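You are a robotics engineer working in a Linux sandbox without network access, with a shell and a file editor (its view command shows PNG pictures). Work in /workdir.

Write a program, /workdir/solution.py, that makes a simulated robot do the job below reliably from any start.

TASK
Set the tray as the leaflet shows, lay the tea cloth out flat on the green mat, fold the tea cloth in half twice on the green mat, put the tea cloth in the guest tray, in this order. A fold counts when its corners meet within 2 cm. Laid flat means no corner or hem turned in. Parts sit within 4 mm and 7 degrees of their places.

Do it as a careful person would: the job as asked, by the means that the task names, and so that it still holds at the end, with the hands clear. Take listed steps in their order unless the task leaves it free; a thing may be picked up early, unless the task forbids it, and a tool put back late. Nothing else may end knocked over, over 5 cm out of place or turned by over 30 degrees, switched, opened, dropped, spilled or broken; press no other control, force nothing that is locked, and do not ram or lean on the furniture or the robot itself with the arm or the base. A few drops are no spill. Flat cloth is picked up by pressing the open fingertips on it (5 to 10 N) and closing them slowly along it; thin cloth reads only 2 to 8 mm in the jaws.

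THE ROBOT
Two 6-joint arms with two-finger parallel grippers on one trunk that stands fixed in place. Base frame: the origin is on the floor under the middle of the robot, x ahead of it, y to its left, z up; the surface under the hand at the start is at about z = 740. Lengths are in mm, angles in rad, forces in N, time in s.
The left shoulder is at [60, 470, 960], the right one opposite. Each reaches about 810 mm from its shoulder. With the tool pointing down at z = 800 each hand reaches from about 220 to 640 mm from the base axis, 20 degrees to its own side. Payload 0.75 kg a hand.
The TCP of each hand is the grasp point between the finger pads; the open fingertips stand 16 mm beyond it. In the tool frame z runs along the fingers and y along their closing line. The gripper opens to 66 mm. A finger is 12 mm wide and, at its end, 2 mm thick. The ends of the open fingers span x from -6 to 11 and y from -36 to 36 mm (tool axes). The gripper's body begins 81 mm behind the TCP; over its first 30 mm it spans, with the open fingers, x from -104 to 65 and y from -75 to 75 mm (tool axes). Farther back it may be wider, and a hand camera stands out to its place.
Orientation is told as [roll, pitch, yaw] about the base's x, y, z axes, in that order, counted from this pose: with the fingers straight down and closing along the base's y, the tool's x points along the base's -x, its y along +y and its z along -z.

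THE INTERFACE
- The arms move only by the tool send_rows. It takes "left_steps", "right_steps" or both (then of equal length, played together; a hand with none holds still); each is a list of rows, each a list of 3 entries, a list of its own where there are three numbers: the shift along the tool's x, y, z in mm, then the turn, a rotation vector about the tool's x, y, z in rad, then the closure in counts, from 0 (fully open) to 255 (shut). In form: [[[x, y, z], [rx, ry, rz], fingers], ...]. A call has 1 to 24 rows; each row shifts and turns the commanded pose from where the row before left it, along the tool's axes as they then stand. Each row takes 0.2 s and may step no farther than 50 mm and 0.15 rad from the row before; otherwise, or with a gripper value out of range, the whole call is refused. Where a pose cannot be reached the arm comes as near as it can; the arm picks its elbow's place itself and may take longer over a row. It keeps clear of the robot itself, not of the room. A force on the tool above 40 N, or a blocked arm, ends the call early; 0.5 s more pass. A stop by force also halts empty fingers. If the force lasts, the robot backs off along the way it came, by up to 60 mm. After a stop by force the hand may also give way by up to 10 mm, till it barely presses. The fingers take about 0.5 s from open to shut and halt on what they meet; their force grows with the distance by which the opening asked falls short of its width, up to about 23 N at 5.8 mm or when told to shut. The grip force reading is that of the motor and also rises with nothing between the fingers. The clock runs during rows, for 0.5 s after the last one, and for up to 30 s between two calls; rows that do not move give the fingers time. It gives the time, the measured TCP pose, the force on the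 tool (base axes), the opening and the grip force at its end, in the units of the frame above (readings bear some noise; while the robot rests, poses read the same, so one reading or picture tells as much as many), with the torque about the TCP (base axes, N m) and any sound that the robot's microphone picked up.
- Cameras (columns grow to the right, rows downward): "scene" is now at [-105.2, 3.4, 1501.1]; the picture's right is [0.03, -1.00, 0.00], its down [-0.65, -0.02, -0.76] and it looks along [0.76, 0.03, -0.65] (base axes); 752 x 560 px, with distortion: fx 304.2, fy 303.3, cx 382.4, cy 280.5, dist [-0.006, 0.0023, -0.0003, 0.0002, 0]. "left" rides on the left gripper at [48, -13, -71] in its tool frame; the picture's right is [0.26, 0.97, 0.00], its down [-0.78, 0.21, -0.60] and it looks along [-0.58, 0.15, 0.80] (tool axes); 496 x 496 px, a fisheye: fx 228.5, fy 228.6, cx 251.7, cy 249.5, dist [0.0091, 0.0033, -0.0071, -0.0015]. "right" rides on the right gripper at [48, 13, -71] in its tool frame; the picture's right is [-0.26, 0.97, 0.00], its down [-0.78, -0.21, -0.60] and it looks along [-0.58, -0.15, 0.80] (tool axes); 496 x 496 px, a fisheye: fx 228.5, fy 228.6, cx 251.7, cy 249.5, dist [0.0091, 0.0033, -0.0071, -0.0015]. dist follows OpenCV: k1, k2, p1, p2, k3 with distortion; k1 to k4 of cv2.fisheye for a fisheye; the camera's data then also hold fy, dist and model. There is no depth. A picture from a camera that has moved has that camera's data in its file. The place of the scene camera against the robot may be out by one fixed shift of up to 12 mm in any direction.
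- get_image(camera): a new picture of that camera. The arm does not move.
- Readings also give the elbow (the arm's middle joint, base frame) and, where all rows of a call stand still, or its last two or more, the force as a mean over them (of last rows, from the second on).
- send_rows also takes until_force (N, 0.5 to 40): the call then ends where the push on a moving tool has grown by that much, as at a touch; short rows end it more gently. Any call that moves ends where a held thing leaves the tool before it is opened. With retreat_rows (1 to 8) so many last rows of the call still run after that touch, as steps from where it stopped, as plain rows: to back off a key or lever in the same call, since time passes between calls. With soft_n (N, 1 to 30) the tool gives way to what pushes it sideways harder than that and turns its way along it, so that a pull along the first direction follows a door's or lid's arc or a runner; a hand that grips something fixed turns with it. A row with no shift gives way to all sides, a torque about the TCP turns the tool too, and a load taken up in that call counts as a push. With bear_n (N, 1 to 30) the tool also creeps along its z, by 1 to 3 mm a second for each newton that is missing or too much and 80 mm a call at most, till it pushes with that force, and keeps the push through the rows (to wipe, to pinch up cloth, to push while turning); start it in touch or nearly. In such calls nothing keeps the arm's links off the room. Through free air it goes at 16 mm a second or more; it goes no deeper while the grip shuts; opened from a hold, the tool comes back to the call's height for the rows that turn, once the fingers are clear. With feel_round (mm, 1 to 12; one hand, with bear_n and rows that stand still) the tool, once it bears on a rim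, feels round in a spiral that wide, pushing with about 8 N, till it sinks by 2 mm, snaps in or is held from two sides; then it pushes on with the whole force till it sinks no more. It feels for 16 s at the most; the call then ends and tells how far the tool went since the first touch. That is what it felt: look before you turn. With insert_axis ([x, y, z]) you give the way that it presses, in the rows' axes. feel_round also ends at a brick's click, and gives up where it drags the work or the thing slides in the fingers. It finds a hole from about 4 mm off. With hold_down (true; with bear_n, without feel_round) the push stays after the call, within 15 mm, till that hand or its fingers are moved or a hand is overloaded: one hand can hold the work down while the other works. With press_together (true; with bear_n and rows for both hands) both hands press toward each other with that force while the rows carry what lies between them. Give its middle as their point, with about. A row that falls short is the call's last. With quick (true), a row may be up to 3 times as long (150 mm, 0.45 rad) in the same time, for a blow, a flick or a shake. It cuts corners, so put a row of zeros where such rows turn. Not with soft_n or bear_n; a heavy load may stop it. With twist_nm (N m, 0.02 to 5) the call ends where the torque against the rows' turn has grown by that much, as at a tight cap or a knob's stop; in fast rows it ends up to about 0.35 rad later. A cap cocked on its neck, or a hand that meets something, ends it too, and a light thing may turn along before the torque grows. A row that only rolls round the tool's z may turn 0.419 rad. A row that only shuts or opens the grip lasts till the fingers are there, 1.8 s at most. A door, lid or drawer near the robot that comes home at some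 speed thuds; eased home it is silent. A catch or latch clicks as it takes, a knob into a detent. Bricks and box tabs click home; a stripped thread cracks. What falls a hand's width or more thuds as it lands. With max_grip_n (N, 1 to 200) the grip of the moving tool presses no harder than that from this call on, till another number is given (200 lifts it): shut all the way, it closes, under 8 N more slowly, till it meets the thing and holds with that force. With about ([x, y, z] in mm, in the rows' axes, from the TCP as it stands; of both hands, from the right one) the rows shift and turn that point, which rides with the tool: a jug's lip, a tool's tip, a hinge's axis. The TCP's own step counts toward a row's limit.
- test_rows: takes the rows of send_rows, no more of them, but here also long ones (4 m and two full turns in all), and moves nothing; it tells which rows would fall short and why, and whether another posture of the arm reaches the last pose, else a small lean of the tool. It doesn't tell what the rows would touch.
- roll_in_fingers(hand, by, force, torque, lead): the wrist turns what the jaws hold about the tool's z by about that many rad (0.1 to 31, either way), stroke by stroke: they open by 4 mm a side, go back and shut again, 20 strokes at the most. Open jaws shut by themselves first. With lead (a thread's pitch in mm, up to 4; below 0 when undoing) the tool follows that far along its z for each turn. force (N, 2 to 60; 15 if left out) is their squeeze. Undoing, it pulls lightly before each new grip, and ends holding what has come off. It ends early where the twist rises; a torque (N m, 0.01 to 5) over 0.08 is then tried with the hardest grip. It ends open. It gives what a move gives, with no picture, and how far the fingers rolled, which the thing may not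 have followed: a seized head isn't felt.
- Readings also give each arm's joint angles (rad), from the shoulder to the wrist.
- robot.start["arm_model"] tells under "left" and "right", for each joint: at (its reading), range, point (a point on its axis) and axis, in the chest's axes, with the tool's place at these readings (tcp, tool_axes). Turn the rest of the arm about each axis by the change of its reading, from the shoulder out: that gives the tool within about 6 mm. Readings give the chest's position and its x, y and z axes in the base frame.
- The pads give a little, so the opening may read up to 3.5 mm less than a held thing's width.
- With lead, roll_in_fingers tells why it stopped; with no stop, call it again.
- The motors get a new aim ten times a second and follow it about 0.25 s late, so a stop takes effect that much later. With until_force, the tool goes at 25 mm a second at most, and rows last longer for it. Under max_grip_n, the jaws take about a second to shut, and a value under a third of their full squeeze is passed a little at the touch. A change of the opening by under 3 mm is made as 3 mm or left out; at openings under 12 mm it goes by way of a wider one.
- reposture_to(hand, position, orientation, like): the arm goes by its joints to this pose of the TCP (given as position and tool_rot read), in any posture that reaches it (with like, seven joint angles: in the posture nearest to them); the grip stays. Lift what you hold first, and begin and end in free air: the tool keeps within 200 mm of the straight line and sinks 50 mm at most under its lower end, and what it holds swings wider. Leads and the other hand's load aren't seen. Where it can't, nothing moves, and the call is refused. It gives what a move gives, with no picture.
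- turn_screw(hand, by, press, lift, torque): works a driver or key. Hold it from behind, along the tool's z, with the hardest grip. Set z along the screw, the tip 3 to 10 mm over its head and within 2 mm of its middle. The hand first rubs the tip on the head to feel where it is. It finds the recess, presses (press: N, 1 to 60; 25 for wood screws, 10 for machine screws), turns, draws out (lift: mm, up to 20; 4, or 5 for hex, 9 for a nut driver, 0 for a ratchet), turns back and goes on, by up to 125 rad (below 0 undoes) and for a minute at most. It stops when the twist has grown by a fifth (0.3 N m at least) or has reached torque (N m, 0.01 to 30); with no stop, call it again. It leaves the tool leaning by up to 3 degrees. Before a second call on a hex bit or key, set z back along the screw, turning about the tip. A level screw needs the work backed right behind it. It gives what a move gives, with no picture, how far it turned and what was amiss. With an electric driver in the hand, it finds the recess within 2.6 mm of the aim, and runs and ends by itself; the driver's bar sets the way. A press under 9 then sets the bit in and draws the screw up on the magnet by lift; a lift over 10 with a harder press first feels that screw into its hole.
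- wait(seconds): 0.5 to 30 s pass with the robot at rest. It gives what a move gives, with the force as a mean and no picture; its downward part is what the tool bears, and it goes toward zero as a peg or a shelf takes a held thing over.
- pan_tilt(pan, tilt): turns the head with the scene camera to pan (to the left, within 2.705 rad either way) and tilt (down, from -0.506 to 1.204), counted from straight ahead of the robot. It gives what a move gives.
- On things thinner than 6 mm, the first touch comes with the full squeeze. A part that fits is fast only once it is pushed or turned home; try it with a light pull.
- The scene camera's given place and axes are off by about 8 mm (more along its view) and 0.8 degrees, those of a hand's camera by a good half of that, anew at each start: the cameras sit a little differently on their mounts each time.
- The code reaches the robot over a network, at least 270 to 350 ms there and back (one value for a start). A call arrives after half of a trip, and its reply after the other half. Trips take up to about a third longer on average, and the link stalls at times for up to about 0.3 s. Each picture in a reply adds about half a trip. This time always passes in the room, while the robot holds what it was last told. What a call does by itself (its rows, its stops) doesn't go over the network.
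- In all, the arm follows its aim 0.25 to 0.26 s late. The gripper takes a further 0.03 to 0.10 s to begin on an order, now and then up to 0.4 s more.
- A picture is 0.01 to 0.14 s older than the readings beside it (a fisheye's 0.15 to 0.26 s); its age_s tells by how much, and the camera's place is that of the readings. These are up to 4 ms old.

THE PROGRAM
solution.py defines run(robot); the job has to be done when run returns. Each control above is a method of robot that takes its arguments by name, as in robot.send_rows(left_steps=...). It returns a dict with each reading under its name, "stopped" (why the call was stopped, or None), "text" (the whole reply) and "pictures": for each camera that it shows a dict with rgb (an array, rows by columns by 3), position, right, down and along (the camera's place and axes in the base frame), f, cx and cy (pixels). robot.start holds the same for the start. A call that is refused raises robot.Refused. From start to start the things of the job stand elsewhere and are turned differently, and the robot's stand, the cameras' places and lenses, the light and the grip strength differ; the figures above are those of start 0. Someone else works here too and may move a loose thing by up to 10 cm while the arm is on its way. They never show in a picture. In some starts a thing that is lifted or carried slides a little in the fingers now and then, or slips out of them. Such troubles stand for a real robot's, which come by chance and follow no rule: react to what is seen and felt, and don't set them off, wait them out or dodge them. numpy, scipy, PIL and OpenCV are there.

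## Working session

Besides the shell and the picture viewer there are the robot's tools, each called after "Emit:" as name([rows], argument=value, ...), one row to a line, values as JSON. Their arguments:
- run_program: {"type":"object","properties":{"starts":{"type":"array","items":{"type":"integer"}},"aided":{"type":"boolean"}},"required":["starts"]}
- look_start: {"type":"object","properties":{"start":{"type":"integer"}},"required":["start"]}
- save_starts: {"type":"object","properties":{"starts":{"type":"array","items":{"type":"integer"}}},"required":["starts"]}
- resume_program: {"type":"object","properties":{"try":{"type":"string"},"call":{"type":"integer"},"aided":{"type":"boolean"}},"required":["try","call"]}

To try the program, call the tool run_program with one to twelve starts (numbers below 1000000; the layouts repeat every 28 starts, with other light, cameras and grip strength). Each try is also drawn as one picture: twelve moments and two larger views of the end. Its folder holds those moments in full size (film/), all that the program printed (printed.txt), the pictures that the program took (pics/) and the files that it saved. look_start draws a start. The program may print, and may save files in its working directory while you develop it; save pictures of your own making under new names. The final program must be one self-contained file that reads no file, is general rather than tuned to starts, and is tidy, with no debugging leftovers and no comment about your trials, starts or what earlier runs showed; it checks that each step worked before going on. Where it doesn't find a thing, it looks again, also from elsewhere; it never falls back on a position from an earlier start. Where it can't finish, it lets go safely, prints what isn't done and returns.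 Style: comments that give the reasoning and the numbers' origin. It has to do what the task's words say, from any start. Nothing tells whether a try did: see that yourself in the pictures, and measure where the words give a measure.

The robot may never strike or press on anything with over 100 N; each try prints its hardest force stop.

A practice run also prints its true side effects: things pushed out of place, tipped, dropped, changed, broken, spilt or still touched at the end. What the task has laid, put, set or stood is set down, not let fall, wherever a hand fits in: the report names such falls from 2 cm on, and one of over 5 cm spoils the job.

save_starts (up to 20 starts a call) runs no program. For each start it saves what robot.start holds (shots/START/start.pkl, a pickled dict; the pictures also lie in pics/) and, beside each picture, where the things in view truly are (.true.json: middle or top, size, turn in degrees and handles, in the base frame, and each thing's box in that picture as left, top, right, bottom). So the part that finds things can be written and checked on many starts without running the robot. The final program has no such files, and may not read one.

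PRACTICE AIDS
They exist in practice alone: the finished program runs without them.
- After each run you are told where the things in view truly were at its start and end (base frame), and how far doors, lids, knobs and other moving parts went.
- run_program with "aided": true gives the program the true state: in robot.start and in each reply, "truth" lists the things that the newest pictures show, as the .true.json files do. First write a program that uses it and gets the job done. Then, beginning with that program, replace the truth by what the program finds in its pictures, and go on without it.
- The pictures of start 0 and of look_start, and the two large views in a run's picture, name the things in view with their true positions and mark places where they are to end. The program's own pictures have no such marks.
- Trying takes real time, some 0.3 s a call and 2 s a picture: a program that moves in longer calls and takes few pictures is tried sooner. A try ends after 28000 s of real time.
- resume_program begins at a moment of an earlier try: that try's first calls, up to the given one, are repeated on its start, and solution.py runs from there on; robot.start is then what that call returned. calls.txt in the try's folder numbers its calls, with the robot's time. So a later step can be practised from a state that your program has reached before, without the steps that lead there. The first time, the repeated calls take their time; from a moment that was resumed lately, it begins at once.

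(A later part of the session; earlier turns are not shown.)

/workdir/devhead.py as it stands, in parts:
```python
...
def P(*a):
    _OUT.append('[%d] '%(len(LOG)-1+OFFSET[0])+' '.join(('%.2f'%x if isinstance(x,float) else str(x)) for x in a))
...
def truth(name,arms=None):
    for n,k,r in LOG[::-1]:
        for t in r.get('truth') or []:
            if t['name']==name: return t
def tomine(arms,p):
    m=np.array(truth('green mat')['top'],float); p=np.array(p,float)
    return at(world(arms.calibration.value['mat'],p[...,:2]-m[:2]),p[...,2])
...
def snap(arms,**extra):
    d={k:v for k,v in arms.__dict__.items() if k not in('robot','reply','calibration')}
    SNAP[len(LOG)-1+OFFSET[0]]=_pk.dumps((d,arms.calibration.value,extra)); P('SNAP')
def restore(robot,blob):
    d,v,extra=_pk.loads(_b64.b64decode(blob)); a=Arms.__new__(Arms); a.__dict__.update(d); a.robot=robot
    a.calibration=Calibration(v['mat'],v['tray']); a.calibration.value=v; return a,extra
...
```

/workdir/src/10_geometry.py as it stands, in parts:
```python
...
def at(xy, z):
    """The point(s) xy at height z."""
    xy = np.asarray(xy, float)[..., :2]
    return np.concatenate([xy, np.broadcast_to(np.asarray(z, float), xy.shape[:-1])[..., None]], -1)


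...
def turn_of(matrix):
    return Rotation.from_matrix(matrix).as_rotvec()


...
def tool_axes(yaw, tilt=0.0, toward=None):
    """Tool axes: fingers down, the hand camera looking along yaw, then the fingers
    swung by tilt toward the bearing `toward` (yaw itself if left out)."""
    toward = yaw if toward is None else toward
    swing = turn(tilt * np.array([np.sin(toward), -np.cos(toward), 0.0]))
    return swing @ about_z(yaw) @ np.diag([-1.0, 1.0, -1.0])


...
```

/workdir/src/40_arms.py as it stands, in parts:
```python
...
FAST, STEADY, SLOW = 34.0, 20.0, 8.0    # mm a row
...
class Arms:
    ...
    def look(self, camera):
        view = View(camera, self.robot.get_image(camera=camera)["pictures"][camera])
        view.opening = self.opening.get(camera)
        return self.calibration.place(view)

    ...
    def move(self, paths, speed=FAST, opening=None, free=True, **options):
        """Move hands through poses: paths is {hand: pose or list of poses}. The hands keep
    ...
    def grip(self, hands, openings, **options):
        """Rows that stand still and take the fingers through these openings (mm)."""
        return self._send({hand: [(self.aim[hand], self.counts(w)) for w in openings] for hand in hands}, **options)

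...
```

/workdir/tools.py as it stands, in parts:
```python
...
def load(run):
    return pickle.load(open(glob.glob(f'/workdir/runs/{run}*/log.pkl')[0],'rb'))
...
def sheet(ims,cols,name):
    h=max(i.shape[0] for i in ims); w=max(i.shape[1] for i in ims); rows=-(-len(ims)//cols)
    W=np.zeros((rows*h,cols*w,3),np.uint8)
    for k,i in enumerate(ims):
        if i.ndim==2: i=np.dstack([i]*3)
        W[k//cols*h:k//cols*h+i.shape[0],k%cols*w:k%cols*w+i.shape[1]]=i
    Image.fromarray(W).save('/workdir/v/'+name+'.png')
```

```bash
cd /workdir && cat src/30_calibration.py src/40_arms.py
```

```text
# ------------------------------------------------------------- calibration
# The readings are off by degrees, but in a steady way: each joint has an offset, each
# arm's foot and each camera a small shift. These are fitted at the start, together with
# the places of mat and tray, so that the edges of mat, tray and fingertips fall where
# the pictures show them. All later work is done in the frame that results.

MAT_SIZE = np.array([380.0, 400.0])
TRAY_SIZE = np.array([300.0, 206.0])
TRAY_TOP = TABLE + 16.0
# A fingertip's outline in the tool frame, with y counted outward from its pad: the
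# tip's two corners, a point up its back and one up its pad. Triangulated from hand
# pictures at several openings; the finger on the camera's side comes first.
FINGERTIP = np.array([
    [[8.43, 0.48, 17.97], [-1.24, 0.02, 16.33], [13.38, 12.06, -7.6], [-12.37, 3.21, -11.6]],
    [[8.45, 0.11, 16.77], [-1.44, -0.07, 16.35], [12.49, 14.37, -7.6], [-11.76, 2.85, -11.6]]])
TIP = np.array([3.5, 0.0, 16.5])    # the middle between the fingertips

# What is fitted, and how far (mm, rad) it is expected to lie from the given value.
ARM_SPREAD = np.r_[0.02, 0.02, 0.02, 0.05, 0.05, 0.06,     # joint offsets
                   5, 5, 4, 0.005, 0.005,                  # the foot's shift and lean
                   4, 4, 4, 0.005, 0.005, 0.005]           # the camera on its mount
SPREAD = {"left": ARM_SPREAD, "right": ARM_SPREAD, "scene": np.r_[9, 9, 9, 0.01, 0.01, 0.01],
          "mat": np.r_[40, 40, 0.1], "tray": np.r_[40, 40, 0.1]}


class Calibration:
    def __init__(self, mat, tray):
        self.guess = {name: np.zeros(len(spread)) for name, spread in SPREAD.items()}
        self.guess.update(mat=np.array(mat, float), tray=np.array(tray, float))
        self.value = {name: guess.copy() for name, guess in self.guess.items()}
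        self.sightings = []

    def tool(self, hand, q):
        """True TCP and tool axes at read joint angles."""
        x = self.value[hand]
        position, axes = forward(hand, q + x[:6])[:2]
        lean = turn([x[9], x[10], 0])
        return SHOULDER[hand] + x[6:9] + lean @ (position - SHOULDER[hand]), lean @ axes

    def joints(self, hand, position, axes):
        """The joint readings at which the tool truly has this pose; None if out of reach."""
        x = self.value[hand]
        back = turn([x[9], x[10], 0]).T
        q = inverse(hand, SHOULDER[hand] + back @ (position - SHOULDER[hand] - x[6:9]), back @ axes)
        if q is None or (q - x[:6] < JOINT_LOW).any() or (q - x[:6] > JOINT_HIGH).any():
            return None
        return q - x[:6]

    def mount(self, hand):
        x = self.value[hand]
        return MOUNT[hand][0] + x[11:14], turn(x[14:17]) @ MOUNT[hand][1]

    def place(self, view):
        """Give a view its true position and axes."""
        if view.name in HANDS:
            view.tcp, view.tool = self.tool(view.name, view.joints)
            shift, axes = self.mount(view.name)
            view.position, view.axes = view.tcp + view.tool @ shift, view.tool @ axes
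        else:
            x = self.value["scene"]
            view.position, view.axes = view.given_position + x[:3], turn(x[3:]) @ view.given_axes
        return view

    def _edges(self, kind, view):
        """The model's edges as (from, to), each with its surface on the left as seen."""
        if kind == "fingers":
            lines = []
            for s in (1.0, -1.0):
                near, far, back, pad = (FINGERTIP[int(s == SIDE[view.name])] + [0, view.opening / 2, 0]) * [1, s, 1]
                lines += [np.array(line)[::int(s)] for line in ((back, near), (near, far), (far, pad))]
            return view.tcp + np.array(lines) @ view.tool.T
        corners = rectangle(self.value[kind], MAT_SIZE if kind == "mat" else TRAY_SIZE)
        lines = at(np.stack([corners, np.roll(corners, -1, 0)], 1), TABLE)
        if kind == "mat":
            return lines[[0, 2, 3]]     # the leaflet may stand on the far edge
        facing = np.cross(lines[:, 1] - lines[:, 0], view.position - lines[:, 0])[:, 2] < 0
        lines[~facing, :, 2] = TRAY_TOP
        return lines

    def add(self, view):
        kinds = [("mat", is_mat, is_table, 4), ("tray", is_wood, is_table, 4)]
        if view.name in HANDS:
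            kinds.append(("fingers", is_finger, is_lit, 3))
        for kind, inside, outside, gap in kinds:
            pixels, normals = border(view.image, inside, outside, gap)
            rays = view.rays(pixels)
            self.sightings.append((view, kind, rays, unit(view.rays(pixels + normals) - rays)))

    def _match(self, sighting, gate):
        """The border points within gate (rad) of a model edge that runs their way, and which."""
        view, kind, rays, normals = sighting
        lines = self._edges(kind, self.place(view)) - view.position
        planes = unit(np.cross(lines[:, 0], lines[:, 1]))
        seen = rays @ view.axes.T
        across = np.cross(planes[None], seen[:, None])
        span = lines[:, 1] - lines[:, 0]
        share = -(across * lines[:, 0]).sum(-1) / ((across * span).sum(-1) + 1e-12)
        ahead = ((lines[:, 0] + share[..., None] * span) * seen[:, None]).sum(-1) > 0
        margin = 0.12 if kind == "fingers" else 0.04
        fits = ahead & (abs(share - 0.5) < 0.5 - margin) & (normals @ view.axes.T @ planes.T > 0.85)
        miss = np.where(fits, abs(seen @ planes.T), np.inf)
        good = miss.min(1) < gate
        return view, kind, rays[good], miss.argmin(1)[good]

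    def _misses(self, match):
        view, kind, rays, which = match
        lines = self._edges(kind, self.place(view)) - view.position
        return (rays @ view.axes.T * unit(np.cross(lines[:, 0], lines[:, 1]))[which]).sum(1)

    def solve(self, gates=(0.2, 0.12, 0.06, 0.03, 0.015, 0.008, 0.006, 0.006)):
        """Gauss-Newton with a gate that narrows. Returns the number of points that fit,
        by camera and kind."""
        first = dict(zip(SPREAD, np.cumsum([0] + [len(s) for s in SPREAD.values()])))
        spread = np.concatenate(list(SPREAD.values()))
        for gate in gates:
            # Other wood lies near the tray, so it is matched only once the mat has been.
            matches = [self._match(s, gate) for s in self.sightings if s[1] != "tray" or gate < 0.1]
            matches = [m for m in matches if len(m[3]) > 5]
            for _ in range(2):
                normal = np.eye(len(spread))
                slope = np.concatenate([self.value[n] - self.guess[n] for n in SPREAD]) / spread
                for match in matches:
                    miss = self._misses(match)
                    jacobian = np.zeros((len(miss), len(spread)))
                    for name in (match[0].name, match[1]):
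                        for i, step in enumerate(SPREAD.get(name, ())):
                            self.value[name][i] += 1e-3 * step
                            jacobian[:, first[name] + i] = (self._misses(match) - miss) / 1e-3
                            self.value[name][i] -= 1e-3 * step
                    # Points along one edge share their errors: an edge counts as 10 points at most.
                    counts = np.bincount(match[3])[match[3]]
                    weight = np.minimum(1, 10 / counts) / ((gate / 3) ** 2 + miss ** 2)
                    normal += jacobian.T @ (weight[:, None] * jacobian)
                    slope += jacobian.T @ (weight * miss)
                change = -np.linalg.solve(normal, slope) * spread
                for name in SPREAD:
                    self.value[name] += change[first[name]:first[name] + len(SPREAD[name])]
        fitted = {}
        for view, kind, rays, _ in matches:
            fitted[view.name, kind] = fitted.get((view.name, kind), 0) + len(rays)
        return fitted


def box_of(outline):
    """Place (x, y, yaw within 45 degrees) and size of the smallest rectangle round an outline."""
    centre, size, angle = cv2.minAreaRect(np.asarray(outline, np.float32))
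    yaw = wrap(np.radians(angle), np.pi / 2)
    swapped = abs(wrap(np.radians(angle) - yaw, np.pi)) > 1
    return np.r_[centre, yaw], np.array(size[::-1] if swapped else size)


def find_mat_and_tray(scene):
    """Rough places of mat and tray in a scene picture; None for what is not there."""
    plan = Plan(scene, (500, 0), (700, 1500), TABLE, 3.0)
    mat = tray = None
    for outline in plan.blobs(opened(is_mat(plan.image), 5), 0.5 * MAT_SIZE.prod())[:1]:
        mat, size = box_of(outline)
        mat[:2] = world(mat, (MAT_SIZE - size) / 2)     # measured from the near right corner
    least = 0.25
    for outline in plan.blobs(opened(is_wood(plan.image), 5), 0.6 * TRAY_SIZE.prod()):
        place, size = box_of(outline)
        if size[1] > size[0]:
            place[2], size = wrap(place[2] + np.pi / 2, np.pi), size[::-1]
        misfit = abs(np.log(size / TRAY_SIZE)).max()
        if misfit < least:
            tray, least = place, misfit
    return mat, tray


# ------------------------------------------------------------------ motion
# A joint comes to rest short of its aim by its friction, and the shoulder and elbow sag.
# Both were read off joint angles against commands and are added to the aim beforehand.

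FRICTION = np.array([2.0, 13.0, 8.0, 3.5, 4.0, 3.0]) * 1e-3     # rad
FULL_OPEN = 66.0
FAST, STEADY, SLOW = 34.0, 20.0, 8.0    # mm a row
TURN_ARM = 300.0                        # a turn of 1 rad counts as so many mm of path


def sag(hand, q):
    elbow, wrist = (norm((p - SHOULDER[hand])[:2]) for p in forward(hand, q)[2:])
    return np.array([0, 2.3e-5 * (elbow + 1.4 * wrist), 2.7e-5 * (wrist - elbow), 0, 0, 0])


def between(a, b, share):
    """The pose that share of the way from pose a to pose b."""
    return a[0] + share * (b[0] - a[0]), a[1] @ turn(share * turn_of(a[1].T @ b[1]))


class Arms:
    """Both arms in the calibrated frame. A pose is (fingertips' middle, tool axes)."""

    def __init__(self, robot):
        self.robot = robot
        self.calibration = Calibration(np.zeros(3), np.zeros(3))
        self.q, self.opening, self.force = {}, {}, {}
        self._read(robot.start)
        self.aim = {hand: self.q[hand] - sag(hand, self.q[hand]) for hand in HANDS}
        self.closure = {hand: 0 for hand in HANDS}

    def _read(self, reply):
        self.reply = reply
        for hand in HANDS:
            axes = Rotation.from_euler("xyz", reply[hand + "_tool_rot"]).as_matrix() @ tool_axes(0.0)
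            q = inverse(hand, np.array(reply[hand + "_position"], float), axes)
            read = np.array(reply[hand + "_joint angles"])[[0, 1, 3, 4, 5, 6]] * JOINT_SIGN[hand]
            self.q[hand] = q if q is not None and abs(q - read).max() < 0.02 else read
            self.opening[hand] = reply[hand + "_grip_width"]
            self.force[hand] = np.array(reply.get(hand + "_mean force", reply[hand + "_contact_force"]))

    def pose(self, hand):
        position, axes = self.calibration.tool(hand, self.q[hand])
        return position + axes @ TIP, axes

    def joints(self, hand, pose):
        return self.calibration.joints(hand, pose[0] - pose[1] @ TIP, pose[1])

    def look(self, camera):
        view = View(camera, self.robot.get_image(camera=camera)["pictures"][camera])
        view.opening = self.opening.get(camera)
        return self.calibration.place(view)

    def _send(self, aims, **options):
        """Play joint aims, one a row and hand. Returns why it stopped early, or None."""
        count = len(next(iter(aims.values())))
        size = int(np.ceil(count / np.ceil(count / 24)))
        for first in range(0, count, size):
            steps = {}
            for hand, series in aims.items():
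                steps[hand + "_steps"] = rows = []
                position, axes = forward(hand, self.aim[hand])[:2]
                for aim, closure in series[first:first + size]:
                    ahead, turned = forward(hand, aim)[:2]
                    shift, twist = (ahead - position) @ axes, turn_of(axes.T @ turned)
                    rows.append([shift.round(3).tolist(), twist.round(5).tolist(), int(closure)])
                    position, axes, self.aim[hand], self.closure[hand] = ahead, turned, aim, closure
            reply = self.robot.send_rows(**steps, **options)
            self._read(reply)
            if reply["stopped"]:
                for hand in aims:       # a stop sets the command to the measured pose
                    self.aim[hand] = self.q[hand].copy()
                return reply["stopped"]
        return None

    def _track(self, hand, poses, shares):
        """Joint angles at those shares of a chain of straight lines from the present pose."""
        chain = [self.pose(hand)] + poses
        ends = np.cumsum([0] + self._lengths(hand, poses))
        track = []
        for s in shares * ends[-1]:
            i = min(np.searchsorted(ends, s, "right"), len(poses)) - 1
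            track.append(self.joints(hand, between(chain[i], chain[i + 1], (s - ends[i]) / (ends[i + 1] - ends[i]))))
        if track[-1] is None:
            raise Trouble("the %s hand can't reach %s" % (hand, poses[-1][0].round()))
        # Where the line leaves the arm's range, the joints go straight across the gap.
        track = [self.q[hand]] + track
        known = [i for i, q in enumerate(track) if q is not None]
        return np.array([np.interp(np.arange(1, len(track)), known, [track[i][j] for i in known])
                         for j in range(6)]).T

    def _lengths(self, hand, poses):
        chain = [self.pose(hand)] + poses
        return [max(norm(b[0] - a[0]), TURN_ARM * norm(turn_of(a[1].T @ b[1])), 1e-3)
                for a, b in zip(chain, chain[1:])]

    def move(self, paths, speed=FAST, opening=None, free=True, **options):
        """Move hands through poses: paths is {hand: pose or list of poses}. The hands keep
        step. free says that they end clear of everything. Returns why it stopped, or None."""
        paths = {hand: path if isinstance(path, list) else [path] for hand, path in paths.items()}
        length = max(sum(self._lengths(hand, path)) for hand, path in paths.items())
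        count = int(np.ceil(length / speed))
        while True:
            # Ease in and out, so that nothing swings and the joints end on their friction's edge.
            pace = np.ones(count)
            if length > 8:
                pace = np.r_[0.5, pace[1:], 0.55, 0.25]
            shares = np.r_[np.cumsum(pace) / pace.sum()]
            aims, leans = {}, {}
            for hand, path in paths.items():
                closure = self.closure[hand] if opening is None else self.counts(opening)
                before = self.q[hand]
                lean = np.clip((self.aim[hand] + sag(hand, before) - before) / FRICTION, -1, 1)
                aims[hand], sure = [], np.zeros(6)
                for q in self._track(hand, path, shares):
                    lean = np.clip(lean + (q - before) / 6e-4, -1, 1)
                    sure = np.where((q - before) * lean >= 0, sure + abs(q - before), 0)
                    aims[hand].append((q - sag(hand, q) + lean * FRICTION, closure))
                    before = q
                leans[hand] = lean, sure > 6e-4
            if all(self._within_a_row(hand, aims[hand]) for hand in aims):
                break
            count += 1 + count // 4
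        stopped = self._send(aims, **options)
        if free and not stopped:
            # What a joint still lacks is a steady error of the aim; later moves make up for it.
            for hand, (lean, moved) in leans.items():
                resting = self.q[hand] - sag(hand, self.q[hand]) + lean * FRICTION
                self.aim[hand] = np.where(moved, resting, self.aim[hand])
        return stopped

    def _within_a_row(self, hand, aims):
        poses = [forward(hand, aim)[:2] for aim in [self.aim[hand]] + [a[0] for a in aims]]
        return all(norm(b[0] - a[0]) < 49 and norm(turn_of(a[1].T @ b[1])) < 0.147
                   for a, b in zip(poses, poses[1:]))

    def settle(self, poses, within=0.8, tries=4):
        """Correct hands at rest in free air till they are within that many mm of their poses."""
        for _ in range(tries):
            off = {hand: pose for hand, pose in poses.items() if norm(self.pose(hand)[0] - pose[0]) > within}
            if not off or self.move(off, SLOW):
                break

    @staticmethod
    def counts(opening):
        return int(round(255 * (1 - np.clip(opening / FULL_OPEN, 0, 1))))

    def grip(self, hands, openings, **options):
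        """Rows that stand still and take the fingers through these openings (mm)."""
        return self._send({hand: [(self.aim[hand], self.counts(w)) for w in openings] for hand in hands}, **options)

    def reaching(self, hand, point, yaw=None, least=0.0, most=1.0):
        """A pose at point, its fingers tilted away from the shoulder just as far as the
        reach needs; None if there is none."""
        outward = bearing(point - SHOULDER[hand])
        for tilt in np.arange(least, most + 1e-6, 0.04):
            pose = np.array(point, float), tool_axes(outward if yaw is None else yaw, tilt, outward)
            q = self.joints(hand, pose)
            if q is not None and q[2] > 0.56:       # leaves the elbow room for corrections
                return pose
        return None

    def parked(self, hand):
        """Beside the table's middle, where the hand hides nothing from the scene camera."""
        return np.array([290.0, 640.0 * SIDE[hand], 985.0]), tool_axes(0.0)

    def park(self, hands=HANDS):
        paths = {}
        for hand in hands:
            position, axes = self.pose(hand)
            # Up first: at 900 the fingertips clear all that stands on the table.
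            rise = self.reaching(hand, at(position, 900.0), bearing(-axes[:, 0])) if position[2] < 880 else None
            paths[hand] = ([rise] if rise else []) + [self.parked(hand)]
        self.move(paths)


def calibrate(arms):
    """Find mat and tray, and fit the errors of arms and cameras."""
    arms.park()
    for pan, tilt in ((0.0, 0.85), (0.0, 0.7), (0.25, 0.95), (-0.25, 0.95)):
        arms.robot.pan_tilt(pan=pan, tilt=tilt)
        arms.robot.wait(seconds=0.5)
        scene = arms.look("scene")
        mat, tray = find_mat_and_tray(scene)
        if mat is not None and tray is not None:
            break
    else:
        raise Trouble("the green mat or the guest tray was not found")
    calibration = arms.calibration = Calibration(mat, tray)
    calibration.add(scene)
    # Each hand looks at the edges from places and turns that move every joint. Entries:
    # x from the mat's middle, y from it toward the hand's side, height, yaw inward, tilt.
    near_mat = [(-160, 40, 980, 0.2, 0.0), (-60, 20, 900, 0.9, 0.4), (-150, 0, 890, -0.1, 0.0)]
    aside = [(-130, 290, 960, 0.5, 0.0), (0, 270, 900, 0.8, 0.0), (-140, 250, 900, 0.0, 0.35)]
    for first in HANDS:
        for stations in zip(near_mat, aside):
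            poses = {}
            for hand in HANDS:
                x, y, z, yaw, tilt = stations[hand != first]
                point = at(mat[:2] + [x, y * SIDE[hand]], z)
                point[0] = np.clip(point[0], 280, 430)      # short of the leaflet
                poses[hand] = arms.reaching(hand, point, -yaw * SIDE[hand], tilt)
            arms.move({hand: pose for hand, pose in poses.items() if pose})
            arms.grip(HANDS, [FULL_OPEN])
            for hand in HANDS:
                calibration.add(arms.look(hand))
    fitted = calibration.solve()
    calibration.sightings = []
    for hand in HANDS:
        if fitted.get((hand, "mat"), 0) < 200 or fitted.get((hand, "fingers"), 0) < 100:
            raise Trouble("the %s hand's camera could not be calibrated" % hand)
    return fitted
```

```bash
cd /workdir && cat devhead.py mk.py dev.py tools.py exp/e1.py
```

```text
# ---- dev harness
import pickle as _pk, sys as _sys, time as _time, traceback as _tb, base64 as _b64
np.set_printoptions(precision=1,suppress=True,linewidth=220)
LOG=[]; _OUT=[]
def P(*a):
    _OUT.append('[%d] '%(len(LOG)-1+OFFSET[0])+' '.join(('%.2f'%x if isinstance(x,float) else str(x)) for x in a))
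OFFSET=[0]
class Rec:
    def __init__(s,robot): s._r=robot; s.start=robot.start; s.Refused=robot.Refused; LOG.append(('start',None,robot.start))
    def __getattr__(s,n):
        def f(**k):
            r=getattr(s._r,n)(**k); LOG.append((n,k,r))
            if r.get('stopped'): P('STOP',r['stopped'][:110])
            for l in r['text'].split('\n'):
                if 'reach' in l or 'sound' in l or 'short' in l: P('TEXT',l[:160])
            return r
        return f
def truth(name,arms=None):
    for n,k,r in LOG[::-1]:
        for t in r.get('truth') or []:
            if t['name']==name: return t
def tomine(arms,p):
    m=np.array(truth('green mat')['top'],float); p=np.array(p,float)
    return at(world(arms.calibration.value['mat'],p[...,:2]-m[:2]),p[...,2])
SNAP={}
def snap(arms,**extra):
    d={k:v for k,v in arms.__dict__.items() if k not in('robot','reply','calibration')}
    SNAP[len(LOG)-1+OFFSET[0]]=_pk.dumps((d,arms.calibration.value,extra)); P('SNAP')
def restore(robot,blob):
    d,v,extra=_pk.loads(_b64.b64decode(blob)); a=Arms.__new__(Arms); a.__dict__.update(d); a.robot=robot
    a.calibration=Calibration(v['mat'],v['tray']); a.calibration.value=v; return a,extra
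def harness(f):
    def go(robot):
        t=_time.time()
        try: f(Rec(robot))
        except Exception: P(_tb.format_exc()); print(_tb.format_exc()[-300:])
        finally:
            P('real',_time.time()-t); open('out.txt','w').write('\n'.join(_OUT)+'\n'); _pk.dump(LOG,open('log.pkl','wb')); _pk.dump(SNAP,open('snap.pkl','wb'))
    return go
"mk.py exp.py [run call]: dev build"
import sys,pickle,base64,glob; from dev import build
s=build()+open('devhead.py').read()
if len(sys.argv)>2:
    sn=pickle.load(open(f'runs/{sys.argv[2]}/snap.pkl','rb')); s+='OFFSET[0]=%s\nBLOB=%r\n'%(sys.argv[3],base64.b64encode(sn[int(sys.argv[3])]))
s+=open(sys.argv[1]).read(); compile(s,'s','exec'); open('solution.py','w').write(s)
import sys,glob,pickle,numpy as np
def build(mods=None):
    fs=sorted(glob.glob('/workdir/src/*.py'))
    return ''.join(open(f).read() for f in fs if mods is None or int(f.split('/')[-1][:2])<=mods)
def ns(mods=None):
    import types
    m=types.ModuleType('sol'); sys.modules['sol']=m; exec(compile(build(mods),'sol','exec'),m.__dict__); return m
import numpy as np, cv2, pickle, glob, json
from PIL import Image
def load(run):
    return pickle.load(open(glob.glob(f'/workdir/runs/{run}*/log.pkl')[0],'rb'))
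def project(c,P):
    P=np.asarray(P,float)-c['position']
    x,y,z=P@c['right'],P@c['down'],P@c['along']; k=c['dist']
    if c['model']=='fisheye':
        r=np.hypot(x,y)+1e-9; t=np.arctan2(r,z); t2=t*t
        s=t*(1+t2*(k[0]+t2*(k[1]+t2*(k[2]+t2*k[3]))))/r; u,v=x*s,y*s
    else:
        a,b=x/z,y/z; r2=a*a+b*b; s=1+r2*(k[0]+r2*(k[1]+r2*k[4]))
        u=a*s+2*k[2]*a*b+k[3]*(r2+2*a*a); v=b*s+k[2]*(r2+2*b*b)+2*k[3]*a*b
    return np.stack([c['cx']+c['f']*u,c['cy']+c['fy']*v],-1)
def plane(c,o,ex,ey,w,h,interp=cv2.INTER_CUBIC):
    i,j=np.meshgrid(np.arange(w)-w/2,np.arange(h)-h/2)
    uv=project(c,np.array(o)+i[...,None]*np.array(ex)+j[...,None]*np.array(ey)).astype(np.float32)
    return cv2.remap(c['rgb'],uv[...,0],uv[...,1],interp)
def lookat(c,P,span=100,n=400):
    d=np.array(P)-c['position']; d/=np.linalg.norm(d); ex=np.cross(d,[0,0,1.]); ex/=np.linalg.norm(ex); ey=np.cross(d,ex)
    return plane(c,P,ex*span/n,ey*span/n,n,n)
def sheet(ims,cols,name):
    h=max(i.shape[0] for i in ims); w=max(i.shape[1] for i in ims); rows=-(-len(ims)//cols)
    W=np.zeros((rows*h,cols*w,3),np.uint8)
    for k,i in enumerate(ims):
        if i.ndim==2: i=np.dstack([i]*3)
        W[k//cols*h:k//cols*h+i.shape[0],k%cols*w:k%cols*w+i.shape[1]]=i
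    Image.fromarray(W).save('/workdir/v/'+name+'.png')
def cl(A,tag=''):
    A.look('scene'); t=truth('tea cloth'); P('CLOTH',tag,np.array(t['own_corners']).astype(int).tolist(),t['lies_open'],t['top_z']); return tomine(A,t['own_corners'])
def err(A,h,pose,tag=''): p,R=A.pose(h); P(tag,h,'err',p-pose[0],np.degrees(turn_of(R@pose[1].T)),'F',A.force[h],'w',A.opening[h],A.reply[h+'_grasp_force'],A.reply['time'])
@harness
def run(robot):
    A=Arms(robot); P(calibrate(A)); P(A.calibration.value['mat'],truth('green mat')['top'])
    for h in HANDS: x=A.calibration.value[h]; P(h,np.degrees(x[:6]),x[6:9],x[9:11]*1e3,x[11:14],np.degrees(x[14:]))
    A.park(['left']); t=A.calibration.value['tray']; h='right'
    for p in ([100,50,850],[100,50,800],[100,50,785],[100,50,830],[100,-50,830],[100,-50,790],[-50,0,790],[-50,0,770]):
        pose=A.reaching(h,at(world(t,p[:2]),p[2])); A.move({h:pose},STEADY); err(A,h,pose,'move')
        for k in range(3): A.settle({h:pose},.5,1); err(A,h,pose,'   settle')
        A.look(h)
    A.park(); snap(A)
    C=cl(A); h='left'; c=C[1]; d=unit((C.mean(0)-c)[:2]); g=c[:2]+d*24; yaw=bearing(d)
    pose=lambda z:(at(g,z),tool_axes(yaw))
    A.move({h:[pose(880),pose(790)]},opening=30); A.settle({h:pose(790)}); A.look(h)
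    A.move({h:pose(752)},SLOW); err(A,h,pose(752)); A.look(h)
    A.grip([h],[30]*10,bear_n=6); err(A,h,pose(743),'bear'); A.look(h)
    A.grip([h],[20,10,0,0],bear_n=6); err(A,h,pose(743),'shut'); A.look(h)
    A.move({h:pose(800)},SLOW); err(A,h,pose(800),'up'); A.look(h); cl(A); snap(A)
    A.move({h:pose(950)},STEADY); err(A,h,pose(950),'up'); cl(A)
    A.move({h:pose(1120)},STEADY); err(A,h,pose(1120),'up'); cl(A); A.look(h); snap(A)
```

```bash
cd /workdir && cat runs/006_start14/out.txt | tail -30; ls runs/006_start14 runs/006_start14/pics | head -80; python3 - <<'E'
from tools import *
L=load('006')
ims=[]
for i,(n,k,r) in enumerate(L):
    if i>=64 and n=='get_image': print(i,k); 
    if i>=64 and n=='get_image' and k['camera']=='left': ims.append(r['pictures']['left']['rgb'])
sheet(ims,3,'a')
E
```

```text
[46] move right err [ 1.   1.6 -1. ] [ 0.2 -0.   0.7] F [ 3.4  0.  -1. ] w 66.00 0.20 72.10
[47]    settle right err [ 1.  -2.1 -0.2] [-0.2 -0.1 -0.3] F [ 4.3  0.2 -0.8] w 66.00 0.10 73.30
[48]    settle right err [-3.2 -0.5 -0.3] [-0.1  0.6 -0.1] F [ 0.9  0.1 -1.3] w 66.00 0.00 74.40
[49]    settle right err [3.1 1.  2.8] [ 0.3 -0.5 -0.1] F [-2.7 -0.2  0.3] w 66.00 0.00 75.50
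[51] move right err [-1.1  0.4 -1.8] [-0.1 -0.3 -0. ] F [0.6 0.9 1. ] w 66.00 0.10 78.00
[52]    settle right err [0.2 1.8 1.1] [0.2 0.2 0.1] F [-2.2 -0.5  0.2] w 66.00 0.00 79.00
[53]    settle right err [ 0.1 -0.1 -1.5] [-0.3 -0.1 -0.2] F [ 4.6  0.  -1.1] w 66.00 0.10 80.10
[54]    settle right err [0.4 0.3 1.6] [-0.   0.2 -0.1] F [ 2.5 -0.4 -0.7] w 66.00 0.10 81.20
[56] move right err [-0.7 -1.8 -0.6] [0.3 0.  0.1] F [ 2.9  0.1 -1.8] w 66.00 0.10 84.70
[57]    settle right err [0.6 1.4 0.9] [ 0.1 -0.1 -0.2] F [-1.2 -0.6 -0.4] w 66.00 0.00 85.90
[58]    settle right err [-2.3  0.8 -0.8] [0.  0.2 0.2] F [0.3 0.  1.6] w 66.00 0.00 87.00
[59]    settle right err [ 1.1  0.1 -0.4] [-0.  -0.  -0.1] F [-1.5  0.1  0.4] w 66.00 0.10 88.10
[61] move right err [-0.2 -0.2  0.1] [-0.1  0.1  0.1] F [1.  0.6 2.5] w 66.00 0.00 90.20
[61]    settle right err [-0.2 -0.2  0.1] [-0.1  0.1  0.1] F [1.  0.6 2.5] w 66.00 0.00 90.20
[61]    settle right err [-0.2 -0.2  0.1] [-0.1  0.1  0.1] F [1.  0.6 2.5] w 66.00 0.00 90.20
[61]    settle right err [-0.2 -0.2  0.1] [-0.1  0.1  0.1] F [1.  0.6 2.5] w 66.00 0.00 90.20
[63] SNAP
[64] CLOTH  [[312, 383, 750], [327, 214, 749], [462, 222, 745], [467, 399, 745]] 0.32 791.00
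[71]  left err [-1.1  1.  -0.1] [-0.1  0.5  0.4] F [ 0.4 -0.6  0.9] w 30.00 0.00 107.30
[73] bear left err [-0.7  0.2  1.7] [-0.2  0.3  0.1] F [-0.1  0.1  7.3] w 30.00 0.00 110.80
[75] shut left err [-0.7  0.   1.8] [-0.2  0.4  0.2] F [-0.3  0.2  7.1] w 0.00 6.50 122.80
[77] up left err [-0.1 -1.8 -7.5] [-0.5 -0.1  0.1] F [ 0.1  0.5 -1.2] w 0.00 7.10 126.20
[79] CLOTH  [[311, 383, 749], [323, 213, 750], [462, 222, 745], [468, 401, 754]] 0.32 791.00
[79] SNAP
[80] up left err [-0.6 -0.2  1.9] [ 0.1 -0.2  0.2] F [-0.3  0.3 -1. ] w 0.00 6.90 130.30
[81] CLOTH  [[311, 383, 749], [323, 213, 750], [462, 222, 745], [468, 401, 754]] 0.32 791.00
[82] up left err [-0.4 -2.1 -5.1] [0.1 0.3 0.2] F [-2.3  2.2 -2.8] w 0.00 6.40 133.90
[83] CLOTH  [[311, 383, 749], [323, 213, 750], [462, 222, 745], [468, 401, 754]] 0.32 791.00
[84] SNAP
[84] real 227.59
runs/006_start14:
calls.txt
film
film.png
log.pkl
out.txt
pics
printed.txt
snap.pkl
solution.py

runs/006_start14/pics:
000_left.json
000_left.png
000_right.json
000_right.png
000_scene.json
000_scene.png
005_scene.json
005_scene.png
009_left.json
009_left.png
010_right.json
010_right.png
014_left.json
014_left.png
015_right.json
015_right.png
019_left.json
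019_left.png
020_right.json
020_right.png
024_left.json
024_left.png
025_right.json
025_right.png
029_left.json
029_left.png
030_right.json
030_right.png
034_left.json
034_left.png
035_right.json
035_right.png
042_right.json
042_right.png
044_right.json
044_right.png
051_right.json
051_right.png
057_right.json
057_right.png
063_right.json
063_right.png
069_right.json
069_right.png
075_right.json
075_right.png
077_right.json
077_right.png
080_scene.json
080_scene.png
087_left.json
087_left.png
090_left.json
090_left.png
092_left.json
092_left.png
095_left.json
095_left.png
097_left.json
097_left.png
098_scene.json
098_scene.png
100_scene.json
100_scene.png
102_scene.json
102_scene.png
103_left.json
103_left.png
64 {'camera': 'scene'}
70 {'camera': 'left'}
72 {'camera': 'left'}
74 {'camera': 'left'}
76 {'camera': 'left'}
78 {'camera': 'left'}
79 {'camera': 'scene'}
81 {'camera': 'scene'}
83 {'camera': 'scene'}
84 {'camera': 'left'}
```

View /workdir/v/a.png

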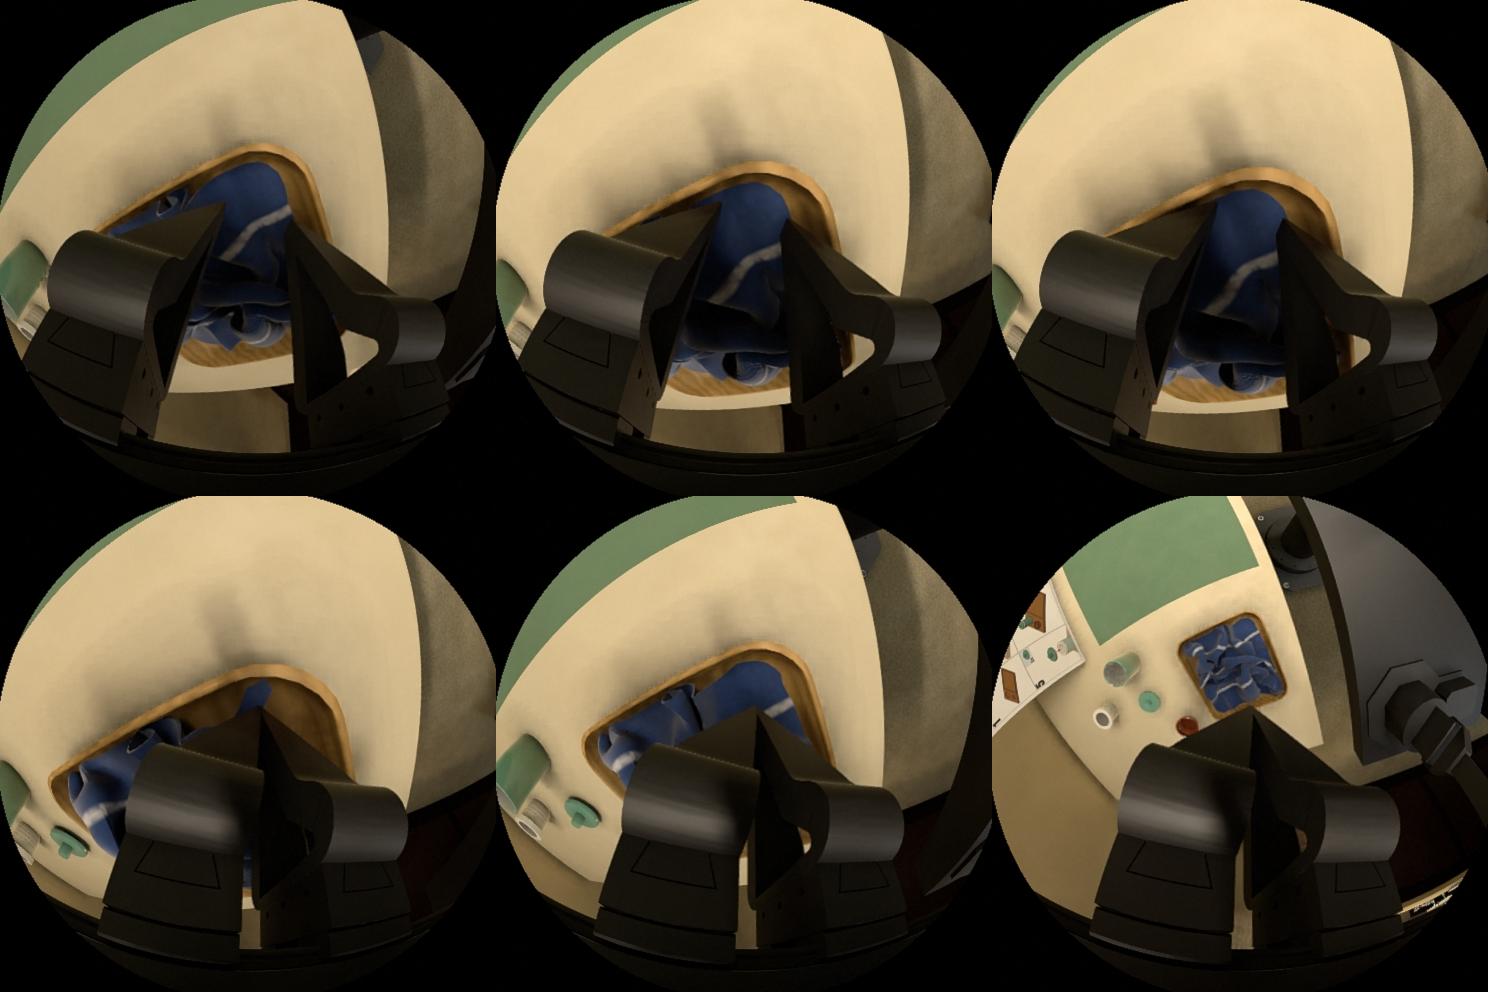

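```bash
cd /workdir && python3 - <<'E'
from tools import *
L=load('006')
ims=[]
for i in (74,76,78):
    im=L[i][2]['pictures']['left']['rgb'][140:290,170:340]
    im=(255*(im/255.)**0.6).astype(np.uint8)
    ims.append(cv2.resize(im,None,fx=3,fy=3,interpolation=cv2.INTER_CUBIC))
sheet(ims,3,'a')
for i in (73,75,77): print(L[i][1]); print(L[i][2]['text'][:1500]); print()
print(truth if 0 else [t for t in L[79][2]['truth'] if 'cloth' in t['name']])
E
cat runs/006_start14/printed.txt; tail -25 runs/006_start14/calls.txt
```

```text
{'left_steps': [[[0.0, 0.0, 0.0], [0.0, 0.0, 0.0], 139], [[0.0, 0.0, 0.0], [0.0, 0.0, 0.0], 139], [[0.0, 0.0, 0.0], [0.0, 0.0, 0.0], 139], [[0.0, 0.0, 0.0], [0.0, 0.0, 0.0], 139], [[0.0, 0.0, 0.0], [0.0, 0.0, 0.0], 139], [[0.0, 0.0, 0.0], [0.0, 0.0, 0.0], 139], [[0.0, 0.0, 0.0], [0.0, 0.0, 0.0], 139], [[0.0, 0.0, 0.0], [0.0, 0.0, 0.0], 139], [[0.0, 0.0, 0.0], [0.0, 0.0, 0.0], 139], [[0.0, 0.0, 0.0], [0.0, 0.0, 0.0], 139]], 'bear_n': 6}
time: 110.8
left_position: [342.7, 236.0, 761.6]
left_tool_rot: [0.002, 0.002, 0.956]
left_contact_force: [0.4, -0.7, 6.2]
left_mean force: [-0.14, 0.09, 7.3]
left_ft_torque: [-0.08, -0.13, 0.03]
left_grip_width: 30.0
left_grasp_force: 0.0
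left_joint angles: [0.689, 0.464, 0.0, 2.035, 0.003, 0.642, 1.644]
left_elbow: [205.1, 350.9, 1202.0]
right_position: [294.5, -640.4, 998.9]
right_tool_rot: [0.017, -0.017, -0.037]
right_contact_force: [-1.3, -0.4, -0.6]
right_mean force: [-0.72, 0.85, -0.35]
right_ft_torque: [0.05, -0.03, 0.01]
right_grip_width: 66.0
right_grasp_force: 0.0
right_joint angles: [-0.644, -0.208, 0.0, 2.004, 0.024, 1.34, -0.614]
right_elbow: [57.1, -468.1, 1266.3]
left joints allow a turn about the tool's z of: [4.712, -1.396]
chest position: [-0.1, -0.0, 959.9]
chest axes: [[1.0, 0.0, 0.0001], [0.0, 1.0, 0.0001], [-0.0001, -0.0001, 1.0]]
head pan, tilt: [0.0, 0.85]

{'left_steps': [[[0.0, 0.0, 0.0], [0.0, 0.0, 0.0], 178], [[0.0, 0.0, 0.0], [0.0, 0.0, 0.0], 216], [[0.0, 0.0, 0.0], [0.0, 0.0, 0.0], 255], [[0.0, 0.0, 0.0], [0.0, 0.0, 0.0], 255]], 'bear_n': 6}
time: 122.8
left_position: [342.7, 235.8, 761.7]
left_tool_rot: [0.002, 0.003, 0.958]
left_contact_force: [-0.1, 1.6, 6.4]
left_mean force: [-0.34, 0.23, 7.08]
left_ft_torque: [0.0, -0.07, 0.0]
left_grip_width: 0.0
left_grasp_force: 6.5
left_joint angles: [0.689, 0.464, 0.0, 2.035, 0.007, 0.644, 1.641]
left_elbow: [205.1, 350.9, 1202.0]
right_position: [294.7, -640.7, 999.0]
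right_tool_rot: [0.016, -0.017, -0.037]
right_contact_force: [-0.8, 1.6, -0.2]
right_mean force: [-0.4, 0.41, -0.04]
right_ft_torque: [0.01, -0.01, 0.0]
right_grip_width: 66.0
right_grasp_force: 0.0
right_joint angles: [-0.646, -0.206, 0.0, 2.002, 0.023, 1.34, -0.614]
right_elbow: [58.0, -468.0, 1266.0]
left joints allow a turn about the tool's z of: [4.712, -1.396]
chest position: [-0.1, 0.1, 959.9]
chest axes: [[1.0, 0.0, 0.0001], [0.0, 1.0, 0.0001], [-0.0001, -0.0001, 1.0]]
head pan, tilt: [0.0, 0.85]

{'left_steps': [[[1.465, -5.315, -6.812], [0.0237, 0.004, -0.00348], 255], [[0.916, -5.164, -9.832], [0.01226, -6e-05, 0.00187], 255], [[0.559, -0.689, -7.891], [0.00181, -0.00086, 0.00187], 255], [[0.072, -0.13, -7.626], [0.00041, -0.00101, 0.00071], 255], [[-0.056, -0.14, -7.627], [0.00041, -0.00102, 0.00039], 255], [[-0.064, -0.141, -7.628], [0.00041, -0.00102, 0.00039], 255], [[-0.072, -0.142, -7.628], [0.00041, -0.00102, 0.00038], 255], [[-0.044, -0.079, -4.196], [0.00023, -0.00056, 0.00021], 255], [[-0.021, -0.036, -1.907], [0.0001, -0.00025, 9e-05], 255]]}
time: 126.2
left_position: [343.2, 234.0, 809.5]
left_tool_rot: [-0.007, 0.002, 0.956]
left_contact_force: [0.1, 0.5, -1.2]
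left_ft_torque: [-0.06, -0.05, 0.02]
left_grip_width: 0.0
left_grasp_force: 7.1
left_joint angles: [0.693, 0.34, 0.0, 2.023, 0.003, 0.771, 1.648]
left_elbow: [180.0, 370.0, 1222.9]
right_position: [294.8, -640.8, 999.0]
right_tool_rot: [0.016, -0.017, -0.037]
right_contact_force: [-0.7, 0.6, 0.4]
right_ft_torque: [0.0, -0.02, -0.03]
right_grip_width: 66.0
right_grasp_force: 0.0
right_joint angles: [-0.646, -0.206, 0.0, 2.002, 0.023, 1.34, -0.614]
right_elbow: [58.0, -468.0, 1266.0]
left joints allow a turn about the tool's z of: [4.712, -1.396]
chest position: [-0.0, 0.1, 959.9]
chest axes: [[1.0, 0.0, 0.0], [0.0, 1.0, 0.0], [0.0, 0.0, 1.0]]
head pan, tilt: [0.0, 0.85]

[{'name': 'tea cloth', 'centre': [392.0, 306.0, 760.0], 'corners': [[313.0, 388.0, 763.0], [323.0, 213.0, 750.0], [476.0, 224.0, 745.0], [468.0, 401.0, 754.0]], 'top_z': 791.0, 'own_corners': [[311.0, 383.0, 749.0], [323.0, 213.0, 750.0], [462.0, 222.0, 745.0], [468.0, 401.0, 754.0]], 'lies_open': 0.32}]
60 88.6 s get_image
61 90.2 s send_rows
62 90.6 s get_image
63 94.8 s send_rows
64 95.1 s get_image
65 99.8 s send_rows
66 101.0 s send_rows
67 102.2 s send_rows
68 103.3 s send_rows
69 104.3 s send_rows
70 104.8 s get_image
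71 107.3 s send_rows
72 107.8 s get_image
73 110.8 s send_rows
74 111.2 s get_image
75 122.8 s send_rows
76 123.2 s get_image
77 126.2 s send_rows
78 126.6 s get_image
79 127.2 s get_image
80 130.3 s send_rows
81 130.6 s get_image
82 133.9 s send_rows
83 134.3 s get_image
84 134.9 s get_image
```

View /workdir/v/a.png

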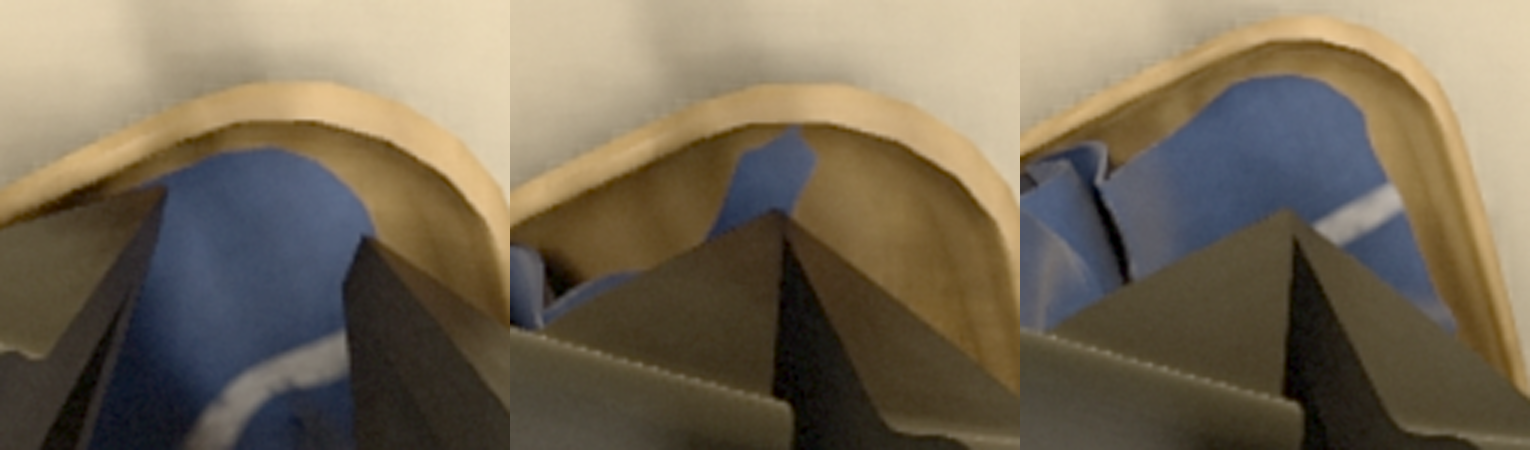

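```bash
cd /workdir && cat > exp/e2.py <<'E'
def cl(A,tag=''):
    A.look('scene'); t=truth('tea cloth'); P('CLOTH',tag,np.array(t['own_corners']).astype(int).tolist(),t['lies_open'],t['top_z']); return tomine(A,t['own_corners'])
def err(A,h,pose,tag=''): p,R=A.pose(h); P(tag,h,'err',p-pose[0],np.degrees(turn_of(R@pose[1].T)),'F',A.force[h],'w',A.opening[h],A.reply[h+'_grasp_force'],A.reply['time'])
@harness
def run(robot):
    A,_=restore(robot,BLOB)
    C=cl(A); h='left'; g=C.mean(0)[:2]; yaw=0.
    pose=lambda z:(at(g,z),tool_axes(yaw))
    A.move({h:[pose(900),pose(820)]},opening=50); A.look(h)
    A.move({h:pose(752)},SLOW); err(A,h,pose(752)); A.look(h)
    for w in (30,15,0,0): A.grip([h],[w]); err(A,h,pose(752),'shut')
    A.look(h)
    A.move({h:pose(820)},SLOW); err(A,h,pose(820),'up'); A.look(h); cl(A); snap(A)
    A.move({h:pose(1050)},STEADY); err(A,h,pose(1050),'up'); cl(A); A.look(h); snap(A)
E
python3 mk.py exp/e2.py 006_start14 63
```

```text
(no output)
```

Emit:
resume_program(try="006_start14", call=63, aided=true)

```text
start 14: the program ran to its end; ended at 119 s after 16 calls; force stops 0; side effects: gt cloth is still touched; picture: runs/007_start14/film.png
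truly, at the start (base frame, mm): drip bowl middle [545.0, 394.0, 755.0], turned 175.0 degrees; tea mug middle [604.0, 204.0, 777.0], turned -75.0 degrees; tea infuser middle [726.0, 281.0, 764.0], turned 142.0 degrees; mug lid middle [609.0, 306.0, 754.0], turned -152.0 degrees; tea cloth middle [392.0, 307.0, 760.0], its own corners [[312.0, 383.0, 750.0], [327.0, 214.0, 749.0], [462.0, 222.0, 745.0], [467.0, 399.0, 745.0]], 32% lying open; green mat top [465.0, -70.0, 740.0], turned -90.0 degrees; tray top [413.0, -400.0, 746.0], turned -90.0 degrees; bamboo basket middle [394.0, 307.0, 755.0], turned -87.0 degrees
truly, at the end (base frame, mm): drip bowl middle [545.0, 394.0, 755.0], turned 175.0 degrees; tea mug middle [604.0, 204.0, 777.0], turned -75.0 degrees; tea infuser middle [726.0, 281.0, 764.0], turned 142.0 degrees; mug lid middle [609.0, 306.0, 754.0], turned -152.0 degrees; tea cloth middle [394.0, 310.0, 1018.0], its own corners [[347.0, 362.0, 944.0], [341.0, 285.0, 937.0], [455.0, 285.0, 917.0], [404.0, 325.0, 928.0]], 18% lying open; green mat top [465.0, -70.0, 740.0], turned -90.0 degrees; tray top [413.0, -400.0, 746.0], turned -90.0 degrees; bamboo basket middle [394.0, 307.0, 755.0], turned -87.0 degrees; guest tray middle [460.0, -400.0, 748.0], turned 180.0 degrees
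```

```bash
cd /workdir && cat runs/007_start14/out.txt; cat >> tools.py <<'E'
def pics(run,cams=None,first=0,cols=4,name='a',scale=1.0,gamma=1.0):
    L=load(run); ims=[]; idx=[]
    for i,(n,k,r) in enumerate(L):
        if i>=first and n=='get_image' and (cams is None or k['camera'] in cams):
            im=r['pictures'][k['camera']]['rgb']
            if k['camera']=='scene': im=im[32:528,128:624]
            im=(255*(im/255.)**gamma).astype(np.uint8)
            im=cv2.resize(im,None,fx=scale,fy=scale,interpolation=cv2.INTER_AREA); cv2.putText(im,str(i),(5,20),0,.6,(255,255,0),2); ims.append(im); idx.append(i)
    sheet(ims,cols,name); return idx
E
python3 -c "
from tools import *
print(pics('007',scale=.8,gamma=.8))"
```

```text
[64] CLOTH  [[312, 383, 750], [327, 214, 749], [462, 222, 745], [467, 399, 745]] 0.32 791.00
[67]  left err [-1.4  0.4 -0.8] [-0.1  0.2  0.3] F [ 0.2 -0.2  1.1] w 50.00 0.00 102.90
[69] shut left err [-1.2  1.3 -1.4] [0.  0.1 0.3] F [ 0.5 -0.1  1.1] w 30.10 0.20 104.90
[70] shut left err [-1.7  0.8 -1.9] [0.  0.1 0.1] F [ 0.8 -0.6  0.9] w 15.40 0.10 106.90
[71] shut left err [-1.7  1.2 -2. ] [-0.1  0.2  0.1] F [ 1.1 -0.1  5.7] w 8.30 24.50 108.40
[72] shut left err [-1.7  1.1 -2. ] [-0.1  0.1  0.1] F [ 1.4 -0.4  7.6] w 8.20 24.60 109.50
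[74] up left err [1.3 0.2 1. ] [-0.2 -0.  -0. ] F [-0.2  1.4 -2.6] w 3.80 26.00 113.20
[76] CLOTH  [[346, 388, 751], [338, 234, 745], [461, 223, 745], [416, 388, 746]] 0.26 856.00
[76] SNAP
[77] up left err [-0.1  0.1  0.9] [ 0.1 -0.4  0. ] F [-0.3  0.  -1.2] w 3.80 26.20 118.00
[78] CLOTH  [[347, 361, 944], [341, 286, 936], [455, 285, 917], [404, 324, 928]] 0.18 1084.00
[79] SNAP
[79] real 89.76
[1, 3, 5, 10, 12, 13, 15, 16]
```

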